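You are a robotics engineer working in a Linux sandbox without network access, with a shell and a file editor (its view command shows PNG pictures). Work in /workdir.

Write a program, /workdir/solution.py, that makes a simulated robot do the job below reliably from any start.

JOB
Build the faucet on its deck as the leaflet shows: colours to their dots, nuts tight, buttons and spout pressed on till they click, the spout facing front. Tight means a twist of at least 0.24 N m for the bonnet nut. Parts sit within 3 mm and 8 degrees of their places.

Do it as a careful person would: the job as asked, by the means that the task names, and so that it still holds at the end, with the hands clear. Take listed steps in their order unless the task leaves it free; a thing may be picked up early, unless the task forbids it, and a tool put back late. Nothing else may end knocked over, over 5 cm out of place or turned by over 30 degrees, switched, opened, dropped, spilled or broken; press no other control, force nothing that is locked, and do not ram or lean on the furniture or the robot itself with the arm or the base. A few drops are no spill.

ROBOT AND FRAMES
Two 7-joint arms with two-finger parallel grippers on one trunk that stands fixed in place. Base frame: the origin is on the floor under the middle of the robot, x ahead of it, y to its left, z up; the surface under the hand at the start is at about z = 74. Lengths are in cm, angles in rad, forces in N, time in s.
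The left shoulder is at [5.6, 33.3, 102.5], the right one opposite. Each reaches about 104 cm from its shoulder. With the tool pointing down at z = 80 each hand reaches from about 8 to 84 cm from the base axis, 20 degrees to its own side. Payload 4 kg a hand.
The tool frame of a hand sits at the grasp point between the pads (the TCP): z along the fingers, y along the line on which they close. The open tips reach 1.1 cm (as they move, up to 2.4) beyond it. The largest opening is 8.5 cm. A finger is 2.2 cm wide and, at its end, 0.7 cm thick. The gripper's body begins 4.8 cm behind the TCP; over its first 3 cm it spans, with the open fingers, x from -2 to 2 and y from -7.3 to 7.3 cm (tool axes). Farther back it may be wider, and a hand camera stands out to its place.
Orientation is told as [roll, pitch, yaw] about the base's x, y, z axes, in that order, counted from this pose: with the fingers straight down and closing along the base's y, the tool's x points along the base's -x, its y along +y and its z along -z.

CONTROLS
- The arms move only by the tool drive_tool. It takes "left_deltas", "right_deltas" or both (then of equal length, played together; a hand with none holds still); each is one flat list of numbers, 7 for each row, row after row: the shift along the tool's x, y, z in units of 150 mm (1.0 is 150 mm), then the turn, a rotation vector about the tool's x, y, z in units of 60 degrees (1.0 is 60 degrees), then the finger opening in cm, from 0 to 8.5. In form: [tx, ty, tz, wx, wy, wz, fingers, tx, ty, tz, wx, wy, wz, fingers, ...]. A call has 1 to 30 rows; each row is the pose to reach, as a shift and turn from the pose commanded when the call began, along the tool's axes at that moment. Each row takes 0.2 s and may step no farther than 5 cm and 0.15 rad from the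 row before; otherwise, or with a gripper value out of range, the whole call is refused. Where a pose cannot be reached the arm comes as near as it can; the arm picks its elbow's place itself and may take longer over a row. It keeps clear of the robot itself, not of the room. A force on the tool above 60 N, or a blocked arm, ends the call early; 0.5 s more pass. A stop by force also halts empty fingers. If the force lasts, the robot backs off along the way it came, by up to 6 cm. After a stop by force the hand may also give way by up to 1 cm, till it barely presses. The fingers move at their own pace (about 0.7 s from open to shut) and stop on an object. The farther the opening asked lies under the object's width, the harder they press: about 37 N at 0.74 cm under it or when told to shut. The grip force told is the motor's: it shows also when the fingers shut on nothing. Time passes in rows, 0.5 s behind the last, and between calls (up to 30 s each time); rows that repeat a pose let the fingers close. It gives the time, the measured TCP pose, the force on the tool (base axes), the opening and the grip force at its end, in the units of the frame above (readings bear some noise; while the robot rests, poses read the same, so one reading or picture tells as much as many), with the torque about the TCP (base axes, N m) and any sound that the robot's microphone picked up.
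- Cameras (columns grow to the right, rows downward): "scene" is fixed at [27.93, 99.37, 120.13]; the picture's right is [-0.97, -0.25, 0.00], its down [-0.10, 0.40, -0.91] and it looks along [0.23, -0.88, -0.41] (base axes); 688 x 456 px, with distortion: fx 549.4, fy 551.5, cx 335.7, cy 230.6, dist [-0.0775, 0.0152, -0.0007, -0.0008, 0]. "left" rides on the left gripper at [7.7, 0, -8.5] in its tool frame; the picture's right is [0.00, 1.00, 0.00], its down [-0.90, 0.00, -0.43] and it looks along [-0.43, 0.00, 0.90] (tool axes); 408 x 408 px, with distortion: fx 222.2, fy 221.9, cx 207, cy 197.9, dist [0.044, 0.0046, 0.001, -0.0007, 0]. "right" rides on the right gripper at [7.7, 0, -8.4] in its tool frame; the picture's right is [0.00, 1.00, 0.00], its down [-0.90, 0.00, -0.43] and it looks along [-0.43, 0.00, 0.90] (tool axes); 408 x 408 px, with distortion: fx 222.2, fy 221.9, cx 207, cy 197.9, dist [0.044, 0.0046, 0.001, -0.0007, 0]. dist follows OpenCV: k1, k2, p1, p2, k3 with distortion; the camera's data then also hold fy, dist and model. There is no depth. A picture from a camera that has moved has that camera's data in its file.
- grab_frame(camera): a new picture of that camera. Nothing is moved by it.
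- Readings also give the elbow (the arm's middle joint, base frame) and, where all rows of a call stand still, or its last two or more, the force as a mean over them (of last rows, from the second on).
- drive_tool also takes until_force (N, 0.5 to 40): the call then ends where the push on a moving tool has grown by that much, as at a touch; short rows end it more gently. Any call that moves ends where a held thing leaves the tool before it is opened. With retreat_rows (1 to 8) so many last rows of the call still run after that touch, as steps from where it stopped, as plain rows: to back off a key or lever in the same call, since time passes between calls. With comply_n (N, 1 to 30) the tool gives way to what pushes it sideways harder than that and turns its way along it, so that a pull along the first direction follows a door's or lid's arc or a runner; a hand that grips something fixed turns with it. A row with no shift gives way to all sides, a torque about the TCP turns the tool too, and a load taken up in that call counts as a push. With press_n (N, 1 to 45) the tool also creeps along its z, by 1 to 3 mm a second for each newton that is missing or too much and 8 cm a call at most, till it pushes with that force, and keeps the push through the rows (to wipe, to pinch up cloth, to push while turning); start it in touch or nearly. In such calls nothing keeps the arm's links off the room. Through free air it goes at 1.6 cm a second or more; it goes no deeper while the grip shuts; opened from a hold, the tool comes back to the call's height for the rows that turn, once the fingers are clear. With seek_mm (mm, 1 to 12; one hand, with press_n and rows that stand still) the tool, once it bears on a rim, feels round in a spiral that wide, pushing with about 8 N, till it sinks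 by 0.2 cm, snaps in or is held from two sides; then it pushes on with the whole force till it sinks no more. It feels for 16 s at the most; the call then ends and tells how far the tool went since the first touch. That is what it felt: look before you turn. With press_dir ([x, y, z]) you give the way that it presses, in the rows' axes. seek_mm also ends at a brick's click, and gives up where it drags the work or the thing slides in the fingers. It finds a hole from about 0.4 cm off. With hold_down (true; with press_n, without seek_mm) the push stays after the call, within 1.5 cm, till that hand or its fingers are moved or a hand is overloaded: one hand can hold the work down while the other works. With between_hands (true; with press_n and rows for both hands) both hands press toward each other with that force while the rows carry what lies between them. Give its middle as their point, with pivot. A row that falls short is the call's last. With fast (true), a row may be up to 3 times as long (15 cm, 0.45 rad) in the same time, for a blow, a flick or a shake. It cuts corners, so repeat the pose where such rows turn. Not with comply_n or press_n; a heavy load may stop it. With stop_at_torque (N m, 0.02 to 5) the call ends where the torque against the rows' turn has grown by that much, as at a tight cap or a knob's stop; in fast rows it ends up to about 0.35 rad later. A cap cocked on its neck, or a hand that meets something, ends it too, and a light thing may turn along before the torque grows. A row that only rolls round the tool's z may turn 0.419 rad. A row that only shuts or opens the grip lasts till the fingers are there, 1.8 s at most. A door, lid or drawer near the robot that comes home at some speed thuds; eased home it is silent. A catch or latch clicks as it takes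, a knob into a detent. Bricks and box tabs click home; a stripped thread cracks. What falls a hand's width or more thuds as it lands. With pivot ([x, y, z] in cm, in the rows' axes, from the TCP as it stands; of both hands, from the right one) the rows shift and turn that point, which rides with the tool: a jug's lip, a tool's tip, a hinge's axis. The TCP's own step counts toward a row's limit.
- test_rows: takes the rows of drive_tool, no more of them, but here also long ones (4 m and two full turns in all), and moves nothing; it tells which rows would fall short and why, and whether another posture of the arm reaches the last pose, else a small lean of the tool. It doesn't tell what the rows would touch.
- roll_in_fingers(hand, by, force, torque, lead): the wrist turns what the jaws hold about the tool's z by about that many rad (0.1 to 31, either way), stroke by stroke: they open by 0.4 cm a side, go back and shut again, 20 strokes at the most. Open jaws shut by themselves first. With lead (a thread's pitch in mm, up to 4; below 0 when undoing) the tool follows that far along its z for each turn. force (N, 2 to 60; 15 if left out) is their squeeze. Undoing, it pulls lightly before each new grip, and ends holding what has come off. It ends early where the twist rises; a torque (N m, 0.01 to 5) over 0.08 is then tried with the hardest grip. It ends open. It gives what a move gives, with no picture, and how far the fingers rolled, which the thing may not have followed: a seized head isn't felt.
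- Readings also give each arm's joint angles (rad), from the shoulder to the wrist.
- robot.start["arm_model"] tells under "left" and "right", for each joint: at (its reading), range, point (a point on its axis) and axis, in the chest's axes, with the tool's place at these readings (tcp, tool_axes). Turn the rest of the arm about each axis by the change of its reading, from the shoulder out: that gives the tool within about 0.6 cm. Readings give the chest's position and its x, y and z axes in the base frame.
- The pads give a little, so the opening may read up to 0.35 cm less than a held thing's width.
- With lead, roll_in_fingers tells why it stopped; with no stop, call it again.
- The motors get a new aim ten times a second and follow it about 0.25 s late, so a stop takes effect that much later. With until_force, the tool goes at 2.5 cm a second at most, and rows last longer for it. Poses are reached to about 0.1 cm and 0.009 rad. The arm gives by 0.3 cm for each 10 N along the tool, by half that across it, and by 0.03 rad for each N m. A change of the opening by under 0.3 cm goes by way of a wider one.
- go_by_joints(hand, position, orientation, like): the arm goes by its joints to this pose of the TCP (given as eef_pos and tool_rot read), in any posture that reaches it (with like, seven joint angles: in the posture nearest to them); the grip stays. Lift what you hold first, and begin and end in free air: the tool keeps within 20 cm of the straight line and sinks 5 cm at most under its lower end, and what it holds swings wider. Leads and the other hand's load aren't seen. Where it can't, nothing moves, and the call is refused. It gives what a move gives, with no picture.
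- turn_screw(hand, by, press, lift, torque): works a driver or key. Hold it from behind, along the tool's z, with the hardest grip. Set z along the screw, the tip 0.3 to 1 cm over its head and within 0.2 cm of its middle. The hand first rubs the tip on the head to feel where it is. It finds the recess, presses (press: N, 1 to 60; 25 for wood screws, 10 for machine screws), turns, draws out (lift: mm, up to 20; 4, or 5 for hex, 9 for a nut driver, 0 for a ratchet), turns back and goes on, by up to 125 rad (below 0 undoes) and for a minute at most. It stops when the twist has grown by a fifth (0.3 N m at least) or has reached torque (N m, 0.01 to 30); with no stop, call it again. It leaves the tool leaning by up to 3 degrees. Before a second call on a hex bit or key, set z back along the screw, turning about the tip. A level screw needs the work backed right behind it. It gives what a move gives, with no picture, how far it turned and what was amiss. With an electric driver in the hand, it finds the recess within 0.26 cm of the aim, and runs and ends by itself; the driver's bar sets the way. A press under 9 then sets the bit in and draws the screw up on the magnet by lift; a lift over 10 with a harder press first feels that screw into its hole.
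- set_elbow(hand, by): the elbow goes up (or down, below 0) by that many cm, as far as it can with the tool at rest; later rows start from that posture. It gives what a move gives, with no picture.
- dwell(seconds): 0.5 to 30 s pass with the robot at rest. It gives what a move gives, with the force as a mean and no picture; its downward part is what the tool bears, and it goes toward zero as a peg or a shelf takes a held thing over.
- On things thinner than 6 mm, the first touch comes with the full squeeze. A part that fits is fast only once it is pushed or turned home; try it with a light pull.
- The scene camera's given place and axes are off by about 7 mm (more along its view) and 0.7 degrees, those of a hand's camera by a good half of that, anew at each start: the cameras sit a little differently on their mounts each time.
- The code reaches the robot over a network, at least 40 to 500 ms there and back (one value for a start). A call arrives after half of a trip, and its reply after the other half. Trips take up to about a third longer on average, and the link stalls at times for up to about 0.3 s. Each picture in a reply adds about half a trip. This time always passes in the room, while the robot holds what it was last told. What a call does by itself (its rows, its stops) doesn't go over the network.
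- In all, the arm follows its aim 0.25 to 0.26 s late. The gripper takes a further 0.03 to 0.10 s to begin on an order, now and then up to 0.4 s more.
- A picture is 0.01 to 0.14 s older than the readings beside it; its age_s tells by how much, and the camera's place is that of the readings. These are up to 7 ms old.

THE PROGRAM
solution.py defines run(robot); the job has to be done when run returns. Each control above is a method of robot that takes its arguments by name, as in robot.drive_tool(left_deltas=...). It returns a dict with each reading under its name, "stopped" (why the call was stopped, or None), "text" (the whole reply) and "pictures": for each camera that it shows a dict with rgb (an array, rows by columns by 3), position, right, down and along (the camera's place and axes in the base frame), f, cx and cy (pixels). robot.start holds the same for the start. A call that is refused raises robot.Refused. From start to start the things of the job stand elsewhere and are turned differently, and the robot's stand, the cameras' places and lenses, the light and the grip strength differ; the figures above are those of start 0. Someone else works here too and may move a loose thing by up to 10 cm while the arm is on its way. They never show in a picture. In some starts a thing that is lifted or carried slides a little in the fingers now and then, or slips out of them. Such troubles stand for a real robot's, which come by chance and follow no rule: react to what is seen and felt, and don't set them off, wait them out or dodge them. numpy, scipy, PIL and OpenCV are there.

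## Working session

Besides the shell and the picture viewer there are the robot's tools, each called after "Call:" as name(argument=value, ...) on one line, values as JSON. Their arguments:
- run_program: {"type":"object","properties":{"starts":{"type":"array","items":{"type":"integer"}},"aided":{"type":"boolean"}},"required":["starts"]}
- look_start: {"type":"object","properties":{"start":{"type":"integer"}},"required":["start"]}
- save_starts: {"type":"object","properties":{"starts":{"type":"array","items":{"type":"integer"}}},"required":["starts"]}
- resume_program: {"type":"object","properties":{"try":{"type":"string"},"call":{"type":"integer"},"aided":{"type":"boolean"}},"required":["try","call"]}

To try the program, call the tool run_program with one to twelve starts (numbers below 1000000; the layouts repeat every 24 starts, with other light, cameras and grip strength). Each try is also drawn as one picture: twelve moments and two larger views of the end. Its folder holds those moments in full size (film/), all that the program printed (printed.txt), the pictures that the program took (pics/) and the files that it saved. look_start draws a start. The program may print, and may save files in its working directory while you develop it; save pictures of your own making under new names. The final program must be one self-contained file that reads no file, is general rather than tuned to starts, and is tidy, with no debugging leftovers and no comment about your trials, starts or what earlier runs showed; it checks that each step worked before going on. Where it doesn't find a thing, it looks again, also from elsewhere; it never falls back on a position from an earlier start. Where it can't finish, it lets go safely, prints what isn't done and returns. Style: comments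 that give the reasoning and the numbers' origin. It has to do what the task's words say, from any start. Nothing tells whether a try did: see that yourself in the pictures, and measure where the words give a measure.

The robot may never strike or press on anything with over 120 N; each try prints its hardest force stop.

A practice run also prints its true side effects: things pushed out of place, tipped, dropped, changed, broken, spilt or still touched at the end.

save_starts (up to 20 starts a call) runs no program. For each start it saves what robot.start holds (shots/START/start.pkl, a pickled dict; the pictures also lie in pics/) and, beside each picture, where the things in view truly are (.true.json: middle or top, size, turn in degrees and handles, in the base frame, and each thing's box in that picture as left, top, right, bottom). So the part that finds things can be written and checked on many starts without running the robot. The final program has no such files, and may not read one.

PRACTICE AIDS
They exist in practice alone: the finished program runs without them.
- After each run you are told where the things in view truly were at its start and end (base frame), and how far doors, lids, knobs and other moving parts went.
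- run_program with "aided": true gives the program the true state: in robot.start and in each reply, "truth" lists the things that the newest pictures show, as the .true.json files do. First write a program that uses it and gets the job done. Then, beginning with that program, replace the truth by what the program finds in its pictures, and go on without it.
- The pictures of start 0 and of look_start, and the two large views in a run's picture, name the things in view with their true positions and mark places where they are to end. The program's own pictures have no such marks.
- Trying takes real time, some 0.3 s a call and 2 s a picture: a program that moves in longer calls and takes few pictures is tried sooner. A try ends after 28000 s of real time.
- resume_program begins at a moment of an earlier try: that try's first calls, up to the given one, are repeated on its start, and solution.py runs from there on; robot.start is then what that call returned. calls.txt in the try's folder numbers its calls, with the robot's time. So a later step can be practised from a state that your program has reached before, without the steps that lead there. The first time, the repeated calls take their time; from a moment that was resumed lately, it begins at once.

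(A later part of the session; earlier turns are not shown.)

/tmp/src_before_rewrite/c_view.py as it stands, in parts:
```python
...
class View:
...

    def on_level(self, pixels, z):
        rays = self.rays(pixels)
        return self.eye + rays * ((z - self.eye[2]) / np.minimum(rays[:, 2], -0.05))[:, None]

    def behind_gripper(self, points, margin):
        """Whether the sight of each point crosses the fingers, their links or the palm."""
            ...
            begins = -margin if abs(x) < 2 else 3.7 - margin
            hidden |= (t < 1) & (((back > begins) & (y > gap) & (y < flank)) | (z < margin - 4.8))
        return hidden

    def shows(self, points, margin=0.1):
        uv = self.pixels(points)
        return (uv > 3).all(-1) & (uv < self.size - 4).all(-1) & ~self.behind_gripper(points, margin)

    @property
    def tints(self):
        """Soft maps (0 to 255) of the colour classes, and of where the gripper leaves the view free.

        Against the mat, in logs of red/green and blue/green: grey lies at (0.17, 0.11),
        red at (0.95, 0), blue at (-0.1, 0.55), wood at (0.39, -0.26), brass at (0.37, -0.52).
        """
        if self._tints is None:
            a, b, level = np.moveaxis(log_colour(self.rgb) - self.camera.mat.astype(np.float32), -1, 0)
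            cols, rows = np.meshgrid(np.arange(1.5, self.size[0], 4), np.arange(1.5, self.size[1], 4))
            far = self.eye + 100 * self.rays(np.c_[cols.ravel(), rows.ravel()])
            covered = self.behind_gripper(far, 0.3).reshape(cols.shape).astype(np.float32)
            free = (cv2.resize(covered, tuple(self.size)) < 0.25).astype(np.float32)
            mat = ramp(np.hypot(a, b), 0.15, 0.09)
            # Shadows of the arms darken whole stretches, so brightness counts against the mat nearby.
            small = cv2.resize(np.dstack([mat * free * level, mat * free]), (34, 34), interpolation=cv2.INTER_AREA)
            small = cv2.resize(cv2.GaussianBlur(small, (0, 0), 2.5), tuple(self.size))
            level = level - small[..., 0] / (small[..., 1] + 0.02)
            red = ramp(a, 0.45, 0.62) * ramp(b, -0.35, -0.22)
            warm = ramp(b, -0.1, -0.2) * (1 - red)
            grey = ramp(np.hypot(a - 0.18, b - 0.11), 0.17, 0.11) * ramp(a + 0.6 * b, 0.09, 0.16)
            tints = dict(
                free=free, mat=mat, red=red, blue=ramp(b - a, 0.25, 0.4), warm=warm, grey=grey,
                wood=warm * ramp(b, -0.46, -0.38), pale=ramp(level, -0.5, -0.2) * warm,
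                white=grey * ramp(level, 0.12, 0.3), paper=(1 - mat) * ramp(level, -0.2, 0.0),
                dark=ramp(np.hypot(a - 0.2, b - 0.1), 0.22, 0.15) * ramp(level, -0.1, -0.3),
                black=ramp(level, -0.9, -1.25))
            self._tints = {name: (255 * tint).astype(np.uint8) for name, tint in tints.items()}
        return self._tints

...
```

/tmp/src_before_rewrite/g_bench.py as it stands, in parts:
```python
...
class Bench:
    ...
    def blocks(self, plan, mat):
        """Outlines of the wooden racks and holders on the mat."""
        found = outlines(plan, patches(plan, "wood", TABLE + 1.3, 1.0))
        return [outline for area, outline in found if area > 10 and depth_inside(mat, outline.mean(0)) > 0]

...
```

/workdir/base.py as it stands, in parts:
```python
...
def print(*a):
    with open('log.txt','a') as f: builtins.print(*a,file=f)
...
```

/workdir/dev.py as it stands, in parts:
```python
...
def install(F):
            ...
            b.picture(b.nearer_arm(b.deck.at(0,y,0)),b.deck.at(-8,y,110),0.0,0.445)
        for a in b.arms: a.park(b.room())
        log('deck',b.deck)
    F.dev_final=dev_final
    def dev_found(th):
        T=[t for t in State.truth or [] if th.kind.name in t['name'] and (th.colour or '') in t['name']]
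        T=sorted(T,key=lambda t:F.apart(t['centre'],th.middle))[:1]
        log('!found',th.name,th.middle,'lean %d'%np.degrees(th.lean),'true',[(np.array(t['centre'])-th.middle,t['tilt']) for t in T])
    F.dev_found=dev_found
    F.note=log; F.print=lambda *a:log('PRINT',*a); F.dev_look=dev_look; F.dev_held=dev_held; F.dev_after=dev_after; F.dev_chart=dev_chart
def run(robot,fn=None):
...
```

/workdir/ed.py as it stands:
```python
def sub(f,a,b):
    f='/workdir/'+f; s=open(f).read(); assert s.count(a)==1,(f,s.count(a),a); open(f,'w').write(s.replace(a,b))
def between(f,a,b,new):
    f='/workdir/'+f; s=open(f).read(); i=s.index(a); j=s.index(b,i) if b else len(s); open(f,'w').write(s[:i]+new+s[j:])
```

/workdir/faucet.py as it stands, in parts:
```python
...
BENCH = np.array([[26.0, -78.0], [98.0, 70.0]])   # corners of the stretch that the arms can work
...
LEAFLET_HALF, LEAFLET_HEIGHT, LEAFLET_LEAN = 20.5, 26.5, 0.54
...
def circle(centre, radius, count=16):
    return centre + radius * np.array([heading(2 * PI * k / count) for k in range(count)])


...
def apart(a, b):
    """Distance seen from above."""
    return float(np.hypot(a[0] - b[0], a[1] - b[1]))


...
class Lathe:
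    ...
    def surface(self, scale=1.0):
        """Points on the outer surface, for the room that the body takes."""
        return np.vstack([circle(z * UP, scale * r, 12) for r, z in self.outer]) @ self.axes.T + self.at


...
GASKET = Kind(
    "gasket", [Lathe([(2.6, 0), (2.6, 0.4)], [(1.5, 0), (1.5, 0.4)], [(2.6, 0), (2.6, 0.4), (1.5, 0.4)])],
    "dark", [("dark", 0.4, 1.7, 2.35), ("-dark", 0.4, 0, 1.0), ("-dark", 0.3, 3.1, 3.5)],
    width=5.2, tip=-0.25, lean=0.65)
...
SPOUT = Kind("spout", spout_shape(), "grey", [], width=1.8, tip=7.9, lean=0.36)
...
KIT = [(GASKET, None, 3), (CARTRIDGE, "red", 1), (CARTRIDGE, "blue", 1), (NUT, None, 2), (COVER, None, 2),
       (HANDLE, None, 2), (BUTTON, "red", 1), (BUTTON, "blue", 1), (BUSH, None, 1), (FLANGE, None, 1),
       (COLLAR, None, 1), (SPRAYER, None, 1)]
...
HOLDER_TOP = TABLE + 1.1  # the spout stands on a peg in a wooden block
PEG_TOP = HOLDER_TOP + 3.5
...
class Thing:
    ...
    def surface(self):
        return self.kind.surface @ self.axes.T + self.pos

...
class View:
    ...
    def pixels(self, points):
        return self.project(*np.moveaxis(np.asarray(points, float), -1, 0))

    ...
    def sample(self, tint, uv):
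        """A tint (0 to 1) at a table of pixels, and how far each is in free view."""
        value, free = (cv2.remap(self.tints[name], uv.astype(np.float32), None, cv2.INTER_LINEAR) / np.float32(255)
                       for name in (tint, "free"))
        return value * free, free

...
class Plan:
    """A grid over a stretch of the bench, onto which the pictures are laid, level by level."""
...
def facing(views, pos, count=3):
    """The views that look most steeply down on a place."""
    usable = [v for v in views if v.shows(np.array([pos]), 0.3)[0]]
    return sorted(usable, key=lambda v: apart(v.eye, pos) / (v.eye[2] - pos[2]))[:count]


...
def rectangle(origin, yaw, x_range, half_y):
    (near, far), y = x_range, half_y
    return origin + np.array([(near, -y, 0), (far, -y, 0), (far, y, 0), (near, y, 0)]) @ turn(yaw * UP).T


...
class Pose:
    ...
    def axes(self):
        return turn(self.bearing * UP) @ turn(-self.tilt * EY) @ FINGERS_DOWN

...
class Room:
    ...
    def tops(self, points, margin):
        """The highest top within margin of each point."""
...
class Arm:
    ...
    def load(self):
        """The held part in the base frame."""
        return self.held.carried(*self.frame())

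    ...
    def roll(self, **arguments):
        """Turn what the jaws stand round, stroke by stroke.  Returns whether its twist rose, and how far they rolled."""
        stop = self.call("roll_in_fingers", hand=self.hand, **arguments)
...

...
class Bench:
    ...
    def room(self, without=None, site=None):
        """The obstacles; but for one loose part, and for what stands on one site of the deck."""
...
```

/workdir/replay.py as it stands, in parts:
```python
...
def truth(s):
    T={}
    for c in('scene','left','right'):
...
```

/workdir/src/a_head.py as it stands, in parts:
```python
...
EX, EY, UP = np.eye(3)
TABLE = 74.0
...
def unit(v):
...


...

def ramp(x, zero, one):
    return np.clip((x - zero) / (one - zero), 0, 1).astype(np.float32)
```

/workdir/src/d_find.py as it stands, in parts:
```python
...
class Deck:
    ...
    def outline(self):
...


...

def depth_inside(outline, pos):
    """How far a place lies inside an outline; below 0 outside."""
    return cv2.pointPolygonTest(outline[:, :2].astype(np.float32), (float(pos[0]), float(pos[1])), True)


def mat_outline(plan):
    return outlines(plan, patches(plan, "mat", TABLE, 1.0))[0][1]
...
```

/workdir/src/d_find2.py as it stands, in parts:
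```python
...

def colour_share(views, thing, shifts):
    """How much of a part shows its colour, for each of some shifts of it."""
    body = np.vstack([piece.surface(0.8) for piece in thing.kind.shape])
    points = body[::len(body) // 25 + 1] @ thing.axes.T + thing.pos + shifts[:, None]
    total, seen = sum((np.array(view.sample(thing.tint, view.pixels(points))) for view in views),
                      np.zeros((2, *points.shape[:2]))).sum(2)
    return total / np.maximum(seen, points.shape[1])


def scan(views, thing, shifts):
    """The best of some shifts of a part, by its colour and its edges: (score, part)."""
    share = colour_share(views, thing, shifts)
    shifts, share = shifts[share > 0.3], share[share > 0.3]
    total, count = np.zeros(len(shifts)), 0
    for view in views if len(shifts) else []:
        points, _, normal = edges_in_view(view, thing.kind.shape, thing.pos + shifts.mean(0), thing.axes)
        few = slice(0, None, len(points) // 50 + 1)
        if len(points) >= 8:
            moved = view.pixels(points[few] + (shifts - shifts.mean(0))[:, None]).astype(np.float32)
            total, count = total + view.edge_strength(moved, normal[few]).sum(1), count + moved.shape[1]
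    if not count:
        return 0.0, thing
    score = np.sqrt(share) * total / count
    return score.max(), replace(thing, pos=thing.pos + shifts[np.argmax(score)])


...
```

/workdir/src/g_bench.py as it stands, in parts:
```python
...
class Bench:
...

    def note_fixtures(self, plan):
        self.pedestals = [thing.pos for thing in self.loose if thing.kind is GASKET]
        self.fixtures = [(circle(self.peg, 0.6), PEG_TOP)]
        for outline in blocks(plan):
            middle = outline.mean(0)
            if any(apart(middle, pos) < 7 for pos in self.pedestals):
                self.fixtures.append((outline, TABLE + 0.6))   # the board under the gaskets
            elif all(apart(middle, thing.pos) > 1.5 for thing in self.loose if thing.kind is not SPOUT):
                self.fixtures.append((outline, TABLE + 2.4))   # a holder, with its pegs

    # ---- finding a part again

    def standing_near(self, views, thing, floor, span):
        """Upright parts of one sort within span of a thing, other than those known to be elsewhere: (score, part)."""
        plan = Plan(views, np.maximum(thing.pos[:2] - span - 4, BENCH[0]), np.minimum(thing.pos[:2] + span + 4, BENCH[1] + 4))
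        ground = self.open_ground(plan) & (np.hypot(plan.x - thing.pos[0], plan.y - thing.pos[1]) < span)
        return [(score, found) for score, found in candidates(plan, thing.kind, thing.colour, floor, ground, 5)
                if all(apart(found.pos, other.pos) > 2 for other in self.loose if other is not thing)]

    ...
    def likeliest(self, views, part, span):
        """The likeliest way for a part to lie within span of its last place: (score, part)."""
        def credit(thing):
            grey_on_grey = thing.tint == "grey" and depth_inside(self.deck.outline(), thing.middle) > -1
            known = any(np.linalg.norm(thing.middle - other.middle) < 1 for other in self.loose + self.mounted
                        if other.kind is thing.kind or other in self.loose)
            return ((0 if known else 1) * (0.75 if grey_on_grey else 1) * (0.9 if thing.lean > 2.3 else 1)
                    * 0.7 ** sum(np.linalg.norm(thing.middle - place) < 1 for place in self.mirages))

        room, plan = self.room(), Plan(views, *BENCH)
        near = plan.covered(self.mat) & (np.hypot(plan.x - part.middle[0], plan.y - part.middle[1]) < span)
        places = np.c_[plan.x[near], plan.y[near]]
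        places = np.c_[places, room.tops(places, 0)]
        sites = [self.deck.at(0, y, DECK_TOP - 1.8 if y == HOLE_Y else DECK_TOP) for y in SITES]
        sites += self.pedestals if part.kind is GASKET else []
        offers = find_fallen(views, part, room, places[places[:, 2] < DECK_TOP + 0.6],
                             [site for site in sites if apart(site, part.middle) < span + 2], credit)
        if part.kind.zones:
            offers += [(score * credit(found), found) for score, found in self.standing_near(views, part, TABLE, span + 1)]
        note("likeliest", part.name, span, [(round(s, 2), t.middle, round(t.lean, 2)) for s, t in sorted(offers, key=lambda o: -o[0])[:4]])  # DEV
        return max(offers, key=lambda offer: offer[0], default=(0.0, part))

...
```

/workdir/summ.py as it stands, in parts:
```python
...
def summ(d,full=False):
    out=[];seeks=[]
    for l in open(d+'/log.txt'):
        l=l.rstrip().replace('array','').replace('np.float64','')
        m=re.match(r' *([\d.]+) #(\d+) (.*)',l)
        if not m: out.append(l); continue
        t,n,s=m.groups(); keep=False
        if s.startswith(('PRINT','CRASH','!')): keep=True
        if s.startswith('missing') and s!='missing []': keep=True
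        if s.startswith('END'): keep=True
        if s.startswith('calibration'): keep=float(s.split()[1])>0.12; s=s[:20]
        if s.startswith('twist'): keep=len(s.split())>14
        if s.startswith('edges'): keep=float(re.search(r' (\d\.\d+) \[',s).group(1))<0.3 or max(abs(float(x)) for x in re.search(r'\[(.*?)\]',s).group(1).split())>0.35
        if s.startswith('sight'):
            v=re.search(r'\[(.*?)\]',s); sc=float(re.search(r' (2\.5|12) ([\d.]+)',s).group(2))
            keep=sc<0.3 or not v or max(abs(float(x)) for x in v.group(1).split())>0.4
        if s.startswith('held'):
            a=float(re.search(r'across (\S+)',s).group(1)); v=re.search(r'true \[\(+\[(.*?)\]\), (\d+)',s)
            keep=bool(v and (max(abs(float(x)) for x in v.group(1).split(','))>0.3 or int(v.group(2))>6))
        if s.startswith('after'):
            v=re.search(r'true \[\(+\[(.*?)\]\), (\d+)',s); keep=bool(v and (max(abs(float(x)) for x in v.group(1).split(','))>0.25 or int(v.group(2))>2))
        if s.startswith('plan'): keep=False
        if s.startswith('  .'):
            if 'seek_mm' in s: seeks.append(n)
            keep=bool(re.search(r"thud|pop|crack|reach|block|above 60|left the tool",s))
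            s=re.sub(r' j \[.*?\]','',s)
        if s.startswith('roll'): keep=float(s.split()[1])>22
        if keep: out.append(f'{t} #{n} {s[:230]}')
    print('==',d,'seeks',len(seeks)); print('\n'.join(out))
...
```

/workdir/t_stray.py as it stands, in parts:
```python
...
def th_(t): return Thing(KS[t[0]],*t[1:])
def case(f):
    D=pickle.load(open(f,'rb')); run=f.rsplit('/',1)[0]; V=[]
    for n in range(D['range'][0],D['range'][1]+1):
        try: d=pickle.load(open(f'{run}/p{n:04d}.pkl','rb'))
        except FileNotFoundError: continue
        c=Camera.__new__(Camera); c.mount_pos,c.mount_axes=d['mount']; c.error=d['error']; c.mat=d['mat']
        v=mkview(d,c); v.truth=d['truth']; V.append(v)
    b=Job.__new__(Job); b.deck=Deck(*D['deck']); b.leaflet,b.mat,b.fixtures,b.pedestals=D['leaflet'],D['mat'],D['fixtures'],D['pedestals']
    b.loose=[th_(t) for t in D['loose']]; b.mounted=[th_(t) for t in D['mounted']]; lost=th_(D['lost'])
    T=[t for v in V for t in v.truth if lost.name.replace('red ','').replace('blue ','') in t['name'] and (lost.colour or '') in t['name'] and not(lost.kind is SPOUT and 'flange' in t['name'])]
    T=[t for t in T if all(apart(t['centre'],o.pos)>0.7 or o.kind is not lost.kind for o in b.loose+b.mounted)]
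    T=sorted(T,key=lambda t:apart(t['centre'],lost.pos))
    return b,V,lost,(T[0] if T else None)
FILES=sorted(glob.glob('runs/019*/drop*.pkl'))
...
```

View /workdir/v/a.png

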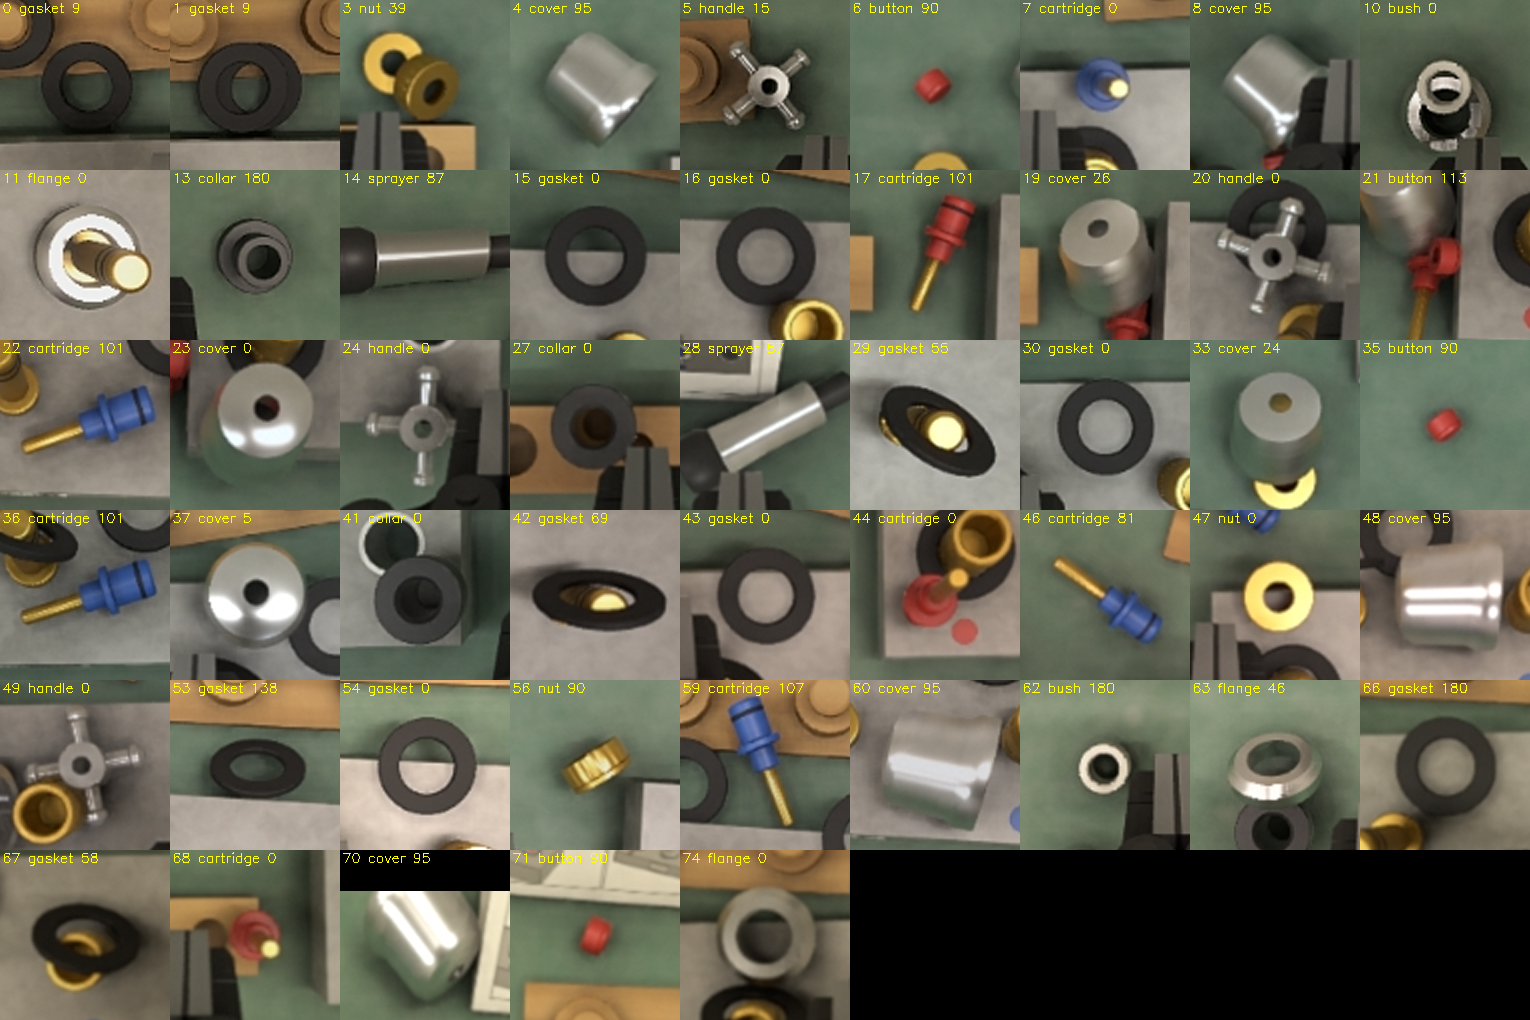

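```bash
cd /workdir && for f in runs/0{1,2}*/log.txt; do n=$(grep -c "left the tool\|left the fingers" $f); [ $n -gt 0 ] && echo "== $f" && grep -B3 "left the tool\|left the fingers" $f | sed 's/array//g; s/np.float64//g; s/ j \[[^]]*\]//; s/ F \[.*\] w/ w/' | cut -c1-170; done | head -90
```

```text
== runs/010_start0/log.txt
drive r t 251.7 [70.48, -25.08, 76.71] [0.002, -0.007, 2.361] err [-0.1   0.07 -0.02] w 5.51 0.0 None []
drive r t 253.7 [70.47, -25.08, 76.7] [0.002, -0.007, 2.361] err [-0.11  0.07 -0.03] w 3.3 35.8 None []
GRIP cross handle
drive r t 256.6 [70.54, -25.29, 99.85] [0.0, -0.005, 2.361] err [ 0.04 -0.29 -0.15] w 2.45 0.1 stopped in row 10 (right hand): the held thing left the tool; the commanded
== runs/011_start0/log.txt
drive r t 248.8 [70.48, -24.97, 76.7] [-0.002, -0.003, 2.358] err [-0.04 -0.04 -0.03] w 5.54 0.1 None []
drive r t 251.0 [70.48, -24.98, 76.7] [-0.002, -0.003, 2.358] err [-0.04 -0.05 -0.03] w 3.27 37.0 None []
GRIP cross handle
drive r t 254.0 [70.66, -25.15, 100.01] [-0.002, -0.003, 2.358] err [ 0.16 -0.15  0.01] w 1.86 0.0 stopped in row 10 (right hand): the held thing left the tool; the comma
== runs/012_start0/log.txt
 860.6 #279   . drive r 4  [76.12, -37.16, 76.54] [-0.003, -0.002, -2.639] w 3.26 36.4  
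 860.6 #279 grip cross handle 3.26 36.4 [-0.04  0.   -0.09] 0.5 0.0
 860.6 #280 held gripped cross handle across 0.01 q 0.40 true [(([-0.07,  0.03,  0.  ]), 0, -16.0)]
 864.1 #281   . drive r 20  [65.32, -22.13, 80.13] [-0.002, 0.0, -2.496] w 1.8 0.1 stopped in row 12 (right hand): the held thing left the tool 
 864.1 #281 PRINT cross handle at the right valve: the part left the fingers
== runs/013_start7/log.txt
 998.8 #311   . drive r 4  [52.16, -46.14, 76.33] [0.0, -0.004, -2.626] w 5.14 39.9  
 998.8 #311 grip spout flange 5.14 39.9 [0.04 0.02 0.1 ] 0.52 0.0
 998.8 #312 held gripped spout flange across 0.02 q 0.55 true [(([ 0.1 , -0.02, -0.  ]), 0, -82.0)]
1001.5 #313   . drive r 25  [53.2, -38.37, 80.73] [-0.002, 0.005, -2.576] w 3.68 0.1 stopped in row 7 (right hand): the held thing left the tool 
1001.5 #313 PRINT spout flange at the middle post: the part left the fingers
== runs/016_start36/log.txt
    ~~~~~~~~~~~~~~~^^
  File "/workdir/faucet.py", line 976, in check_jaws
    raise self.lose()
faucet.Dropped: the part left the fingers
== runs/017_start33/log.txt
 417.2 #120   . drive l 26  [57.17, 8.0, 82.37] [-0.002, -0.004, -3.096] w 5.34 0.0  
 419.2 #121   . drive l 4  [57.18, 8.0, 82.38] [-0.002, -0.004, -3.096] w 3.57 2.7  
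 422.2 #122   . drive l 10  [57.23, 7.98, 82.4] [-0.004, -0.002, 2.984] w 3.62 3.3  
 425.2 #123   . drive l 10  [57.16, 7.98, 82.42] [-0.003, -0.001, 2.787] w 3.48 0.9 stopped in row 10 (left hand): the held thing left the tool 
--
    ~~~~~~~~~^^^^^^^^^^^^^^^^^^^^^^^^^^^^^^^^^^^^^^^^^^^^^^^^^^^^^^^^^^^^^^^^^^^^^^^^
  File "/workdir/faucet.py", line 943, in drive
    raise self.lose()
faucet.Dropped: the part left the fingers
== runs/017_start38/log.txt
 387.2 #116   . drive r 4  [58.56, -3.87, 82.34] [0.005, 0.0, -2.131] w 3.55 1.4  
 389.8 #117   . drive r 10  [58.59, -3.8, 82.35] [0.007, 0.0, -2.334] w 3.54 2.7  
 392.3 #118   . drive r 10  [58.58, -3.83, 82.37] [0.002, -0.002, -2.532] w 3.6 2.4  
 394.8 #119   . drive r 10  [58.58, -3.83, 82.39] [0.004, 0.0, -2.693] w 3.51 1.6 stopped in row 10 (right hand): the held thing left the tool 
--
    ~~~~~~~~~^^^^^^^^^^^^^^^^^^^^^^^^^^^^^^^^^^^^^^^^^^^^^^^^^^^^^^^^^^^^^^^^^^^^^^^^
  File "/workdir/faucet.py", line 943, in drive
    raise self.lose()
faucet.Dropped: the part left the fingers
== runs/020_start13/log.txt
 724.8 #301   . drive l 4  [45.16, 2.8, 76.67] [0.002, -0.002, 2.329] w 3.28 36.0  
 724.8 #301 grip cross handle 3.28 36.0 [ 0.06 -0.04  0.04] -0.81 0.0
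 724.8 #302 held gripped cross handle across 0.02 q 0.42 true [(([ 0.1 , -0.03, -0.  ]), 0, 178.0)]
 727.6 #303   . drive l 12  [53.16, 7.6, 90.31] [0.005, 0.0, 2.352] w 1.75 0.0 stopped in row 9 (left hand): the held thing left the tool 
 727.6 #303 PRINT cross handle at the left valve: the part left the fingers
== runs/020_start16/log.txt
 935.0 #413 grip spout 1.83 41.9 [-0.    0.04  0.02] 0.01 0.0
 935.0 #414 held gripped spout across -0.22 q 0.32 true []
 937.4 #415   . drive r 8  [67.5, -52.94, 89.39] [0.004, 0.006, -3.133] w 0.32 0.0  
 938.2 #416   . drive r 26  [67.47, -52.93, 89.34] [0.004, 0.006, -3.133] w 0.32 0.1 stopped in row 1 (right hand): the held thing left the tool 
 938.2 #416 PRINT spout at the middle post: the part left the fingers
== runs/020_start21/log.txt
 636.4 #243   . drive l 4  [48.24, 24.99, 78.11] [-0.005, 0.004, 2.95] w 4.53 24.7  
 636.4 #243 grip valve cover 4.53 24.7 [-0.01 -0.08 -0.06] -0.19 0.0
 636.4 #244 held gripped valve cover across -0.03 q 0.30 true [(([ 0.06, -0.01,  0.05]), 0, -151.0)]
 640.0 #245   . drive l 14  [58.91, 15.76, 92.17] [-0.011, 0.007, 2.838] w 3.04 0.0 stopped in row 11 (left hand): the held thing left the tool 
 640.0 #245 PRINT valve cover at the left valve: the part left the fingers
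```

```bash
cd /workdir && cat > e1.py <<'E'
from ed import *
sub('src/c_view.py','''            cols, rows = np.meshgrid(np.arange(1.5, self.size[0], 4), np.arange(1.5, self.size[1], 4))
            far = self.eye + 100 * self.rays(np.c_[cols.ravel(), rows.ravel()])
            covered = self.behind_gripper(far, 0.3).reshape(cols.shape).astype(np.float32)
            free = (cv2.resize(covered, tuple(self.size)) < 0.25).astype(np.float32)
''','''            free = 1 - self.mask(lambda rays: self.behind_gripper(self.eye + 100 * rays, 0.3))
''')
sub('src/c_view.py','''    @property
    def tints(self):''','''    def mask(self, test):
        """A picture that is 1 round the rays that pass a test; every fourth pixel is tried."""
        cols, rows = np.meshgrid(np.arange(1.5, self.size[0], 4), np.arange(1.5, self.size[1], 4))
        passed = test(self.rays(np.c_[cols.ravel(), rows.ravel()])).reshape(cols.shape).astype(np.float32)
        return (cv2.resize(passed, tuple(self.size)) >= 0.25).astype(np.float32)

    def mark_strange(self, room, mat):
        """Add the tint "strange": what shows where the room has nothing but bare mat."""
        def bare(rays):
            steps = rays / -np.minimum(rays[:, 2:], -0.05)
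            clear = [room.tops(self.eye + (self.eye[2] - z) * steps, 0.25) < z for z in np.arange(TABLE + 0.2, self.eye[2] - 5, 0.5)]
            return np.all(clear, 0) & (depth_inside(mat, self.eye + (self.eye[2] - TABLE) * steps) > 1)

        known = self.mask(lambda rays: ~bare(rays))
        self.tints["strange"] = ((255 - self.tints["mat"]) * (1 - known)).astype(np.uint8)

    @property
    def tints(self):''')
sub('src/c_view.py','''    def on_level(self, pixels, z):
        rays = self.rays(pixels)
        return self.eye + rays * ((z - self.eye[2]) / np.minimum(rays[:, 2], -0.05))[:, None]

''','')
sub('src/d_find.py','''def depth_inside(outline, pos):
    """How far a place lies inside an outline; below 0 outside."""
    return cv2.pointPolygonTest(outline[:, :2].astype(np.float32), (float(pos[0]), float(pos[1])), True)


''','')
sub('src/a_head.py','''def ramp(x''','''def depth_inside(outline, places):
    """How far places lie inside a convex outline, seen from above; below 0 outside."""
    inward = unit(np.cross(UP, np.roll(outline, -1, 0) - outline))
    inward *= np.sign(np.sum(inward * (outline.mean(0) - outline)))
    return (places @ inward.T - np.sum(inward * outline, 1)).min(-1)


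def ramp(x''')
E
python3 e1.py; grep -n "on_level\b" src/*.py | head; sh build.sh
cat > t_mask.py <<'E'
from t_stray import *
ims=[]
for i in map(int,sys.argv[1:]):
    b,V,lost,T=case(FILES[i]); v=V[1]; t=time.time(); v.mark_strange(b.room(),b.mat); print(time.time()-t)
    ims.append(np.vstack([v.rgb[:300,:,::-1],cv2.cvtColor((v.tints['strange']*(v.tints['free']>0))[:300],8)]))
cv2.imwrite('v/a.png',np.vstack([np.hstack(ims[:4]),np.hstack(ims[4:])]))
E
python3 t_mask.py 4 12 26 35 70 63 9 25
```

```text
src/d_find2.py:109:        on_level = rests and room.level(thing.middle[None], 0.5)[0]
src/d_find2.py:110:        score, thing = measure_fallen(facing(views, thing.middle, 4), thing, on_level)
src/d_find2.py:111:        found.append((score * credit(thing) * (1 if on_level else 0.92), thing))
0.04542732238769531
0.03904867172241211
0.03861737251281738
0.04421377182006836
0.03901386260986328
0.03626680374145508
0.03651285171508789
0.035713911056518555
```

View /workdir/v/a.png

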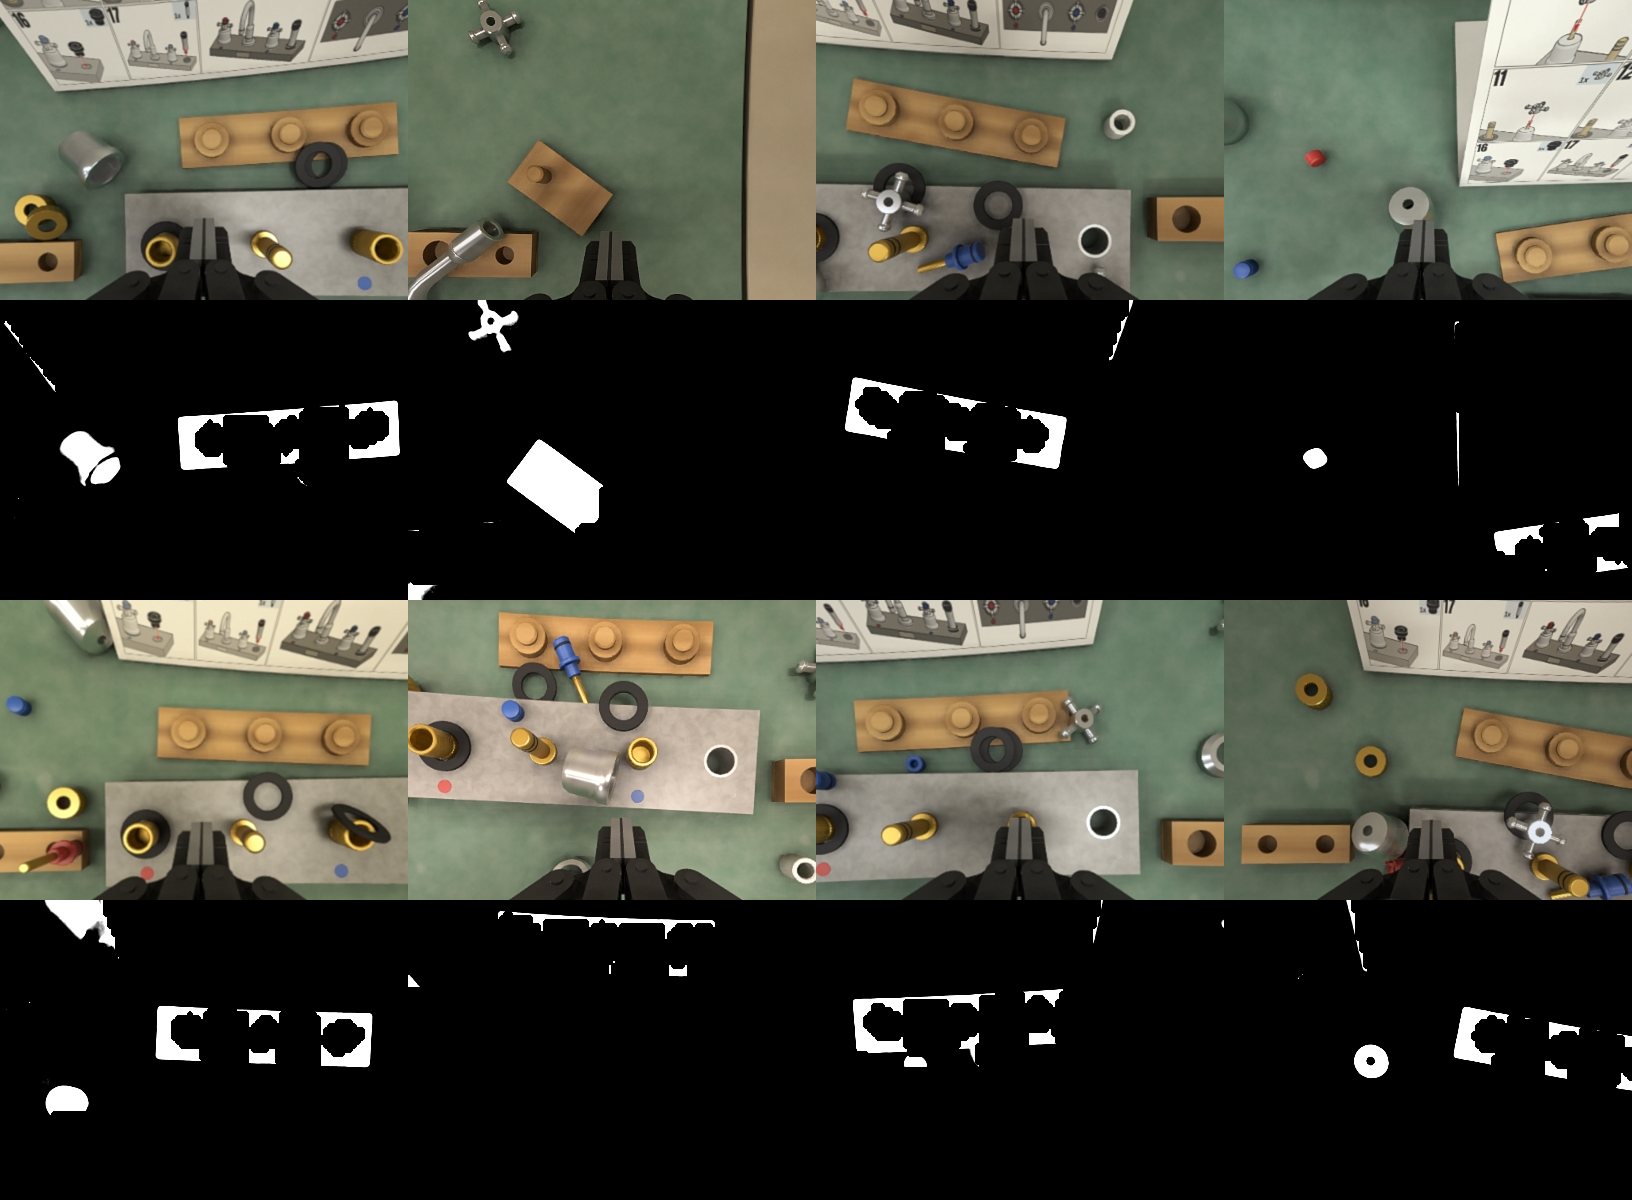

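```bash
cd /workdir && python3 - <<'E'
import cv2,glob,numpy as np
ims=[cv2.imread(f) for f in sorted(glob.glob('runs/020*/room.png'))]
print(ims[0].shape)
cv2.imwrite('v/a.png',np.vstack([np.hstack(ims[k:k+2]) for k in range(0,8,2)]))
E
grep -h "leaflet" runs/020_start16/log.txt | sed 's/array//g' | cut -c1-600
```

```text
(328, 632, 3)
 144.2 #65 leaflet (([ 75.58, -11.79,  74.  ]), np.float64(0.019999999999999983)) fixtures [(([ 66.8 , -53.56]), ([ 68.  , -52.36]), 78.6), (([ 52.6, -45.2]), ([ 57.4, -31.8]), 76.4), (([ 60. , -55.8]), ([ 70.4, -49.6]), 76.4), (([52.6, 15.4]), ([57.2, 27.6]), 76.4), (([64.8, -6.4]), ([70.8, -1. ]), 74.6), (([ 66. , -14.8]), ([72. , -9.8]), 74.6)]
```

View /workdir/v/a.png

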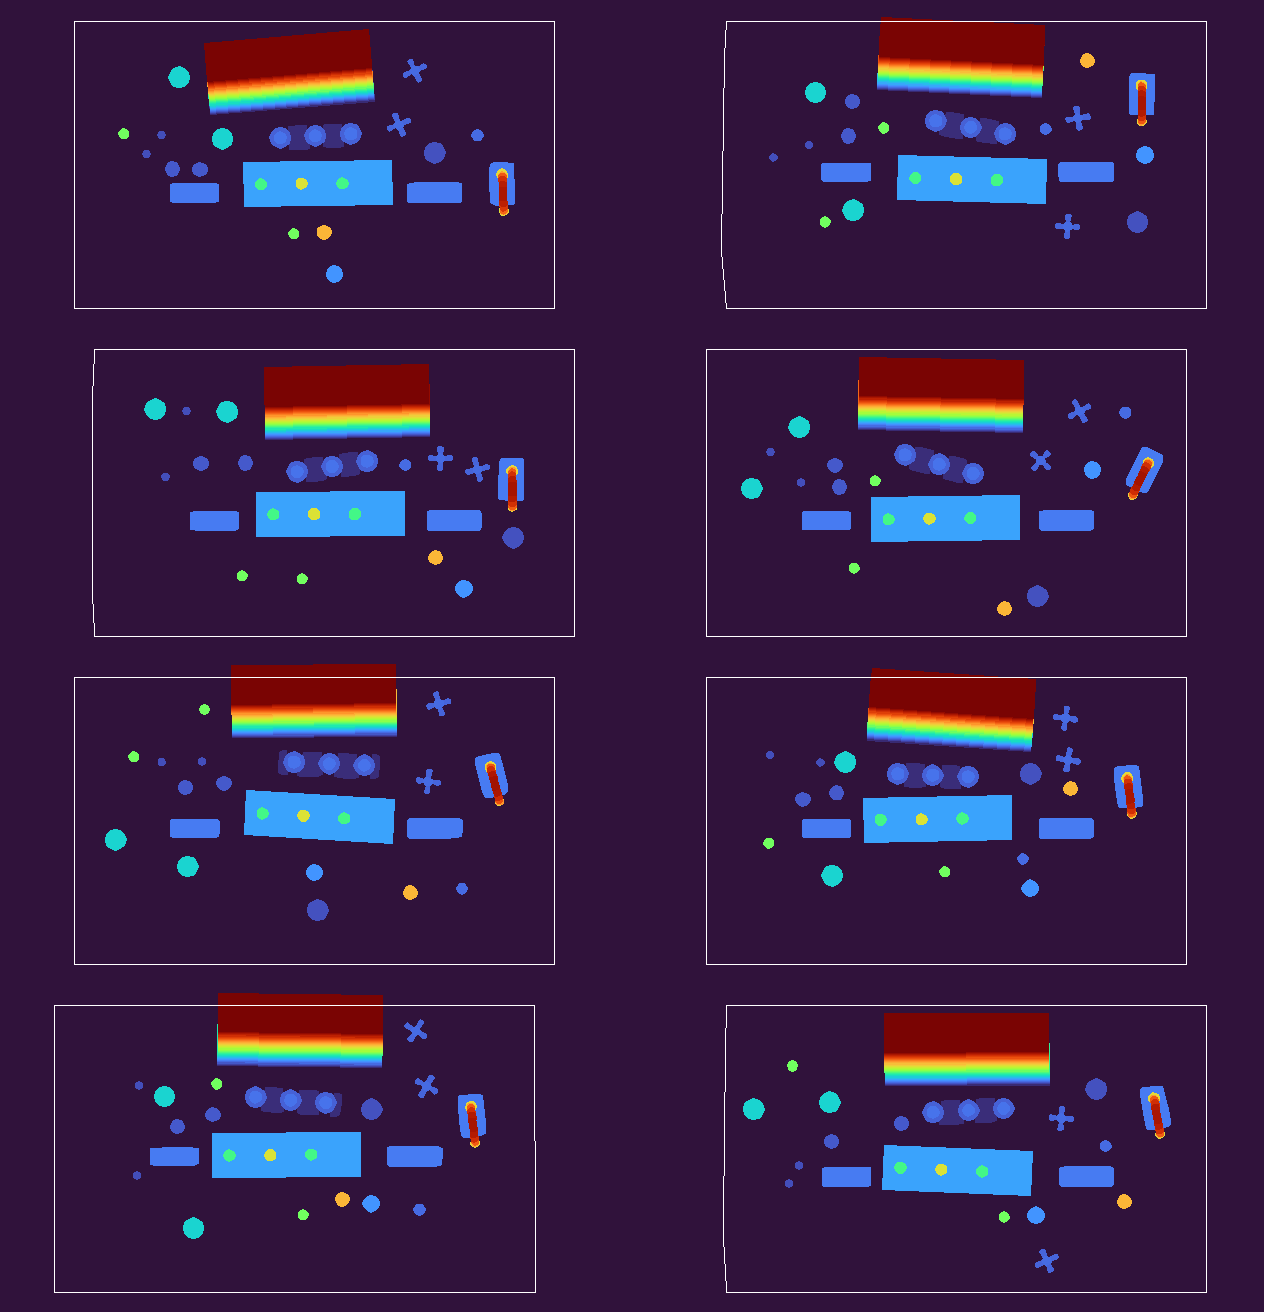

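```bash
cd /workdir && python3 - <<'E'
from replay import *
for s in (13,16):
  for t in truth(s):
    if not any(k.name in t['name'] for k in [k for k,c,n in KIT]) or 'gasket' in t['name']: print(s,{k:t[k] for k in t if k not in('box',)})
E
```

```text
13 {'name': 'faucet display deck', 'centre': [57.2, -4.3, 78.7], 'size': [37.0, 11.0, 9.4], 'yaw': -89.0, 'tilt': 0, 'foot_top_z': [74.0, 83.4]}
13 {'name': 'base gasket', 'centre': [68.7, 5.0, 75.6], 'size': [5.2, 5.2, 0.4], 'yaw': -87.0, 'tilt': 0, 'foot_top_z': [75.4, 75.8]}
13 {'name': 'base gasket', 'centre': [69.2, -3.8, 75.6], 'size': [5.2, 5.2, 0.4], 'yaw': -87.0, 'tilt': 0, 'foot_top_z': [75.4, 75.8]}
13 {'name': 'base gasket', 'centre': [69.6, -12.6, 75.6], 'size': [5.2, 5.2, 0.4], 'yaw': -87.0, 'tilt': 0, 'foot_top_z': [75.4, 75.8]}
16 {'name': 'faucet display deck', 'centre': [56.6, -7.4, 78.7], 'size': [37.0, 11.0, 9.4], 'yaw': -90.0, 'tilt': 0, 'foot_top_z': [74.0, 83.4]}
16 {'name': 'base gasket', 'centre': [67.2, 0.8, 75.6], 'size': [5.2, 5.2, 0.4], 'yaw': -81.0, 'tilt': 0, 'foot_top_z': [75.4, 75.8]}
16 {'name': 'base gasket', 'centre': [68.6, -7.9, 75.6], 'size': [5.2, 5.2, 0.4], 'yaw': -81.0, 'tilt': 0, 'foot_top_z': [75.4, 75.8]}
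16 {'name': 'base gasket', 'centre': [69.9, -16.6, 75.6], 'size': [5.2, 5.2, 0.4], 'yaw': -81.0, 'tilt': 0, 'foot_top_z': [75.4, 75.8]}
```

```bash
cd /workdir && cat > e1.py <<'E'
from ed import *
between('src/g_bench.py','    def note_fixtures','    # ---- finding a part again','''    def note_fixtures(self, plan):
        self.pedestals = sorted((thing.pos for thing in self.loose if thing.kind is GASKET), key=lambda pos: pos[1])
        self.fixtures = [(circle(self.peg, 0.6), PEG_TOP)]
        if len(self.pedestals) == 3:
            left = self.pedestals[2] - self.pedestals[0]
            self.fixtures.append((rectangle(self.pedestals[1], np.arctan2(-left[0], left[1]), (-3, 3), 12.5), TABLE + 0.6))
        for outline in blocks(plan):
            middle = outline.mean(0)
            if all(apart(middle, thing.pos) > (7 if thing.kind is GASKET else 1.5)   # neither that board nor a brass part
                   for thing in self.loose if thing.kind is not SPOUT):
                self.fixtures.append((outline, HOLDER_TOP if depth_inside(outline, self.peg) > 0 else TABLE + 2.4))

''')
sub('src/d_find2.py','''def scan(views''','''def overlap(views, thing):
    """How well a part's silhouette and the strange patches round it cover each other, from 0 to 1."""
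    both, either = 0, 1
    for view in views:
        shape, near = np.zeros((2, *view.size[::-1]), np.uint8)
        for piece in thing.kind.shape:
            rings = np.round(view.pixels(piece.surface() @ thing.axes.T + thing.pos)).astype(np.int32).reshape(-1, 12, 2)
            for pair in zip(rings, rings[1:]):
                cv2.fillConvexPoly(shape, cv2.convexHull(np.vstack(pair)), 1)
        ball = circle(0 * UP, thing.kind.reach + 1.5) @ view.axes.T + thing.middle
        cv2.fillConvexPoly(near, np.round(view.pixels(ball)).astype(np.int32), 1)
        strange, free = view.tints["strange"] > 127, view.tints["free"] > 127
        both += np.sum(free & strange & (shape > 0))
        either += np.sum(free & (strange & (near > 0) | (shape > 0)))
    return both / either


def scan(views''')
sub('src/d_find2.py','''def colour_share(views, thing, shifts):
    """How much of a part shows its colour, for each of some shifts of it."""''','''def colour_share(views, thing, shifts, tint=None):
    """How much of a part shows its colour, or another tint, for each of some shifts of it."""''')
sub('src/d_find2.py','view.sample(thing.tint, view.pixels(points))) for view in views),\n                      np.zeros((2, *points','view.sample(tint or thing.tint, view.pixels(points))) for view in views),\n                      np.zeros((2, *points')
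sub('src/d_find2.py','''    score = np.sqrt(share) * total / count
''','''    score = np.sqrt(share) * total / count + 0.2 * colour_share(views, thing, shifts, "strange")
''')
sub('src/g_bench.py','''        room, plan = self.room(), Plan(views, *BENCH)
''','''        room, plan = self.room(), Plan(views, *BENCH)
        for view in views:
            view.mark_strange(room, self.mat)
''')
sub('src/g_bench.py','''        near = plan.covered(self.mat) & (np.hypot(plan.x - part.middle[0], plan.y - part.middle[1]) < span)
''','''        near = (plan.covered(self.mat) & ~plan.covered(rectangle(*self.leaflet, (0, 18), LEAFLET_HALF))
                & (np.hypot(plan.x - part.middle[0], plan.y - part.middle[1]) < span))
''')
sub('src/g_bench.py','''        note("likeliest", part.name''','''        dev_offers(self, views, part, offers)  # DEV
        note("likeliest", part.name''')
sub('dev.py',"    F.dev_found=dev_found\n","    F.dev_found=dev_found; F.dev_offers=lambda *a:None\n")
sub('t_stray.py',"lost=th_(D['lost'])\n","""lost=th_(D['lost']); b.mirages=[]; b.peg=None
    P=sorted(b.pedestals,key=lambda p:p[1]); left=P[2]-P[0]
    b.fixtures=b.fixtures+[(rectangle(P[1], np.arctan2(-left[0], left[1]), (-3, 3), 12.5), TABLE + 0.6)]
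""")
E
python3 e1.py; sh build.sh
cat > t_stray2.py <<'E'
from t_stray import *
import multiprocessing as mp
cv2.setNumThreads(1)
def one(i):
    b,V,lost,T=case(FILES[i]); got=[]
    F.dev_offers=lambda b,views,part,offers:got.extend((s,overlap(facing(views,t.middle,4),t),t.middle,t.lean,t.pos,t.axes) for s,t in offers)
    t=time.process_time(); b.likeliest(V,lost,16)
    return i,lost.name,T,got,time.process_time()-t
if __name__=='__main__':
    R=mp.Pool(2).map(one,list(map(int,sys.argv[1:])) or range(len(FILES)),1)
    pickle.dump(R,open('v/offers.pkl','wb'))
E
time python3 t_stray2.py
cat > t_an.py <<'E'
import pickle,numpy as np,sys
np.set_printoptions(suppress=True,precision=2,linewidth=220)
R=pickle.load(open('v/offers.pkl','rb'))
def ok(name,T,o):
    if T is None: return None
    tl=np.degrees(o[3]); d=abs(tl-T['tilt'])
    if 'gasket' in name or 'bush' in name: d=min(d,abs(180-tl-T['tilt']))
    return np.linalg.norm(o[2]-T['centre'])<0.7 and d<16
for w in (0,0.2,0.3,0.5,0.8): print(w,sum(bool(ok(n,T,max(G,key=lambda o:o[0]+w*o[1]))) for i,n,T,G,t in R if G),'of',sum(T is not None for i,n,T,G,t in R),'possible',sum(any(ok(n,T,o) for o in G) for i,n,T,G,t in R))
w=float(sys.argv[1])
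for i,n,T,G,t in R:
    if not G: print(i,n,'none'); continue
    G=sorted(G,key=lambda o:-o[0]-w*o[1]); b=G[0]; good=[o for o in G if ok(n,T,o)]
    far=[o for o in G if np.linalg.norm(o[2]-b[2])>2.5]
    print(i,n[:14].ljust(14),'OK ' if ok(n,T,b) else '-- ','%.2f %.2f'%b[:2],'lean %d'%np.degrees(b[3]),T and (T['tilt'],np.array(T['centre'])-b[2]),'| rival',far and '%.2f %.2f'%far[0][:2],'' if ok(n,T,b) else ('true',good and '%.2f %.2f'%good[0][:2]),'%.0fs'%t)
E
python3 t_an.py 0.3 | sed 's/array//'
```

```text
Still running in the background as job /tmp/bash_jobs.1000/98a81b337e49 (pid 28431).
```

```bash
cd /workdir; ps aux | grep t_stray2 | head -5; cat /tmp/bash_jobs.1000/98a81b337e49/std*
```

```text
agent    28771  0.0  0.0   4320  2688 ?        S    03:46   0:00 grep t_stray2
```

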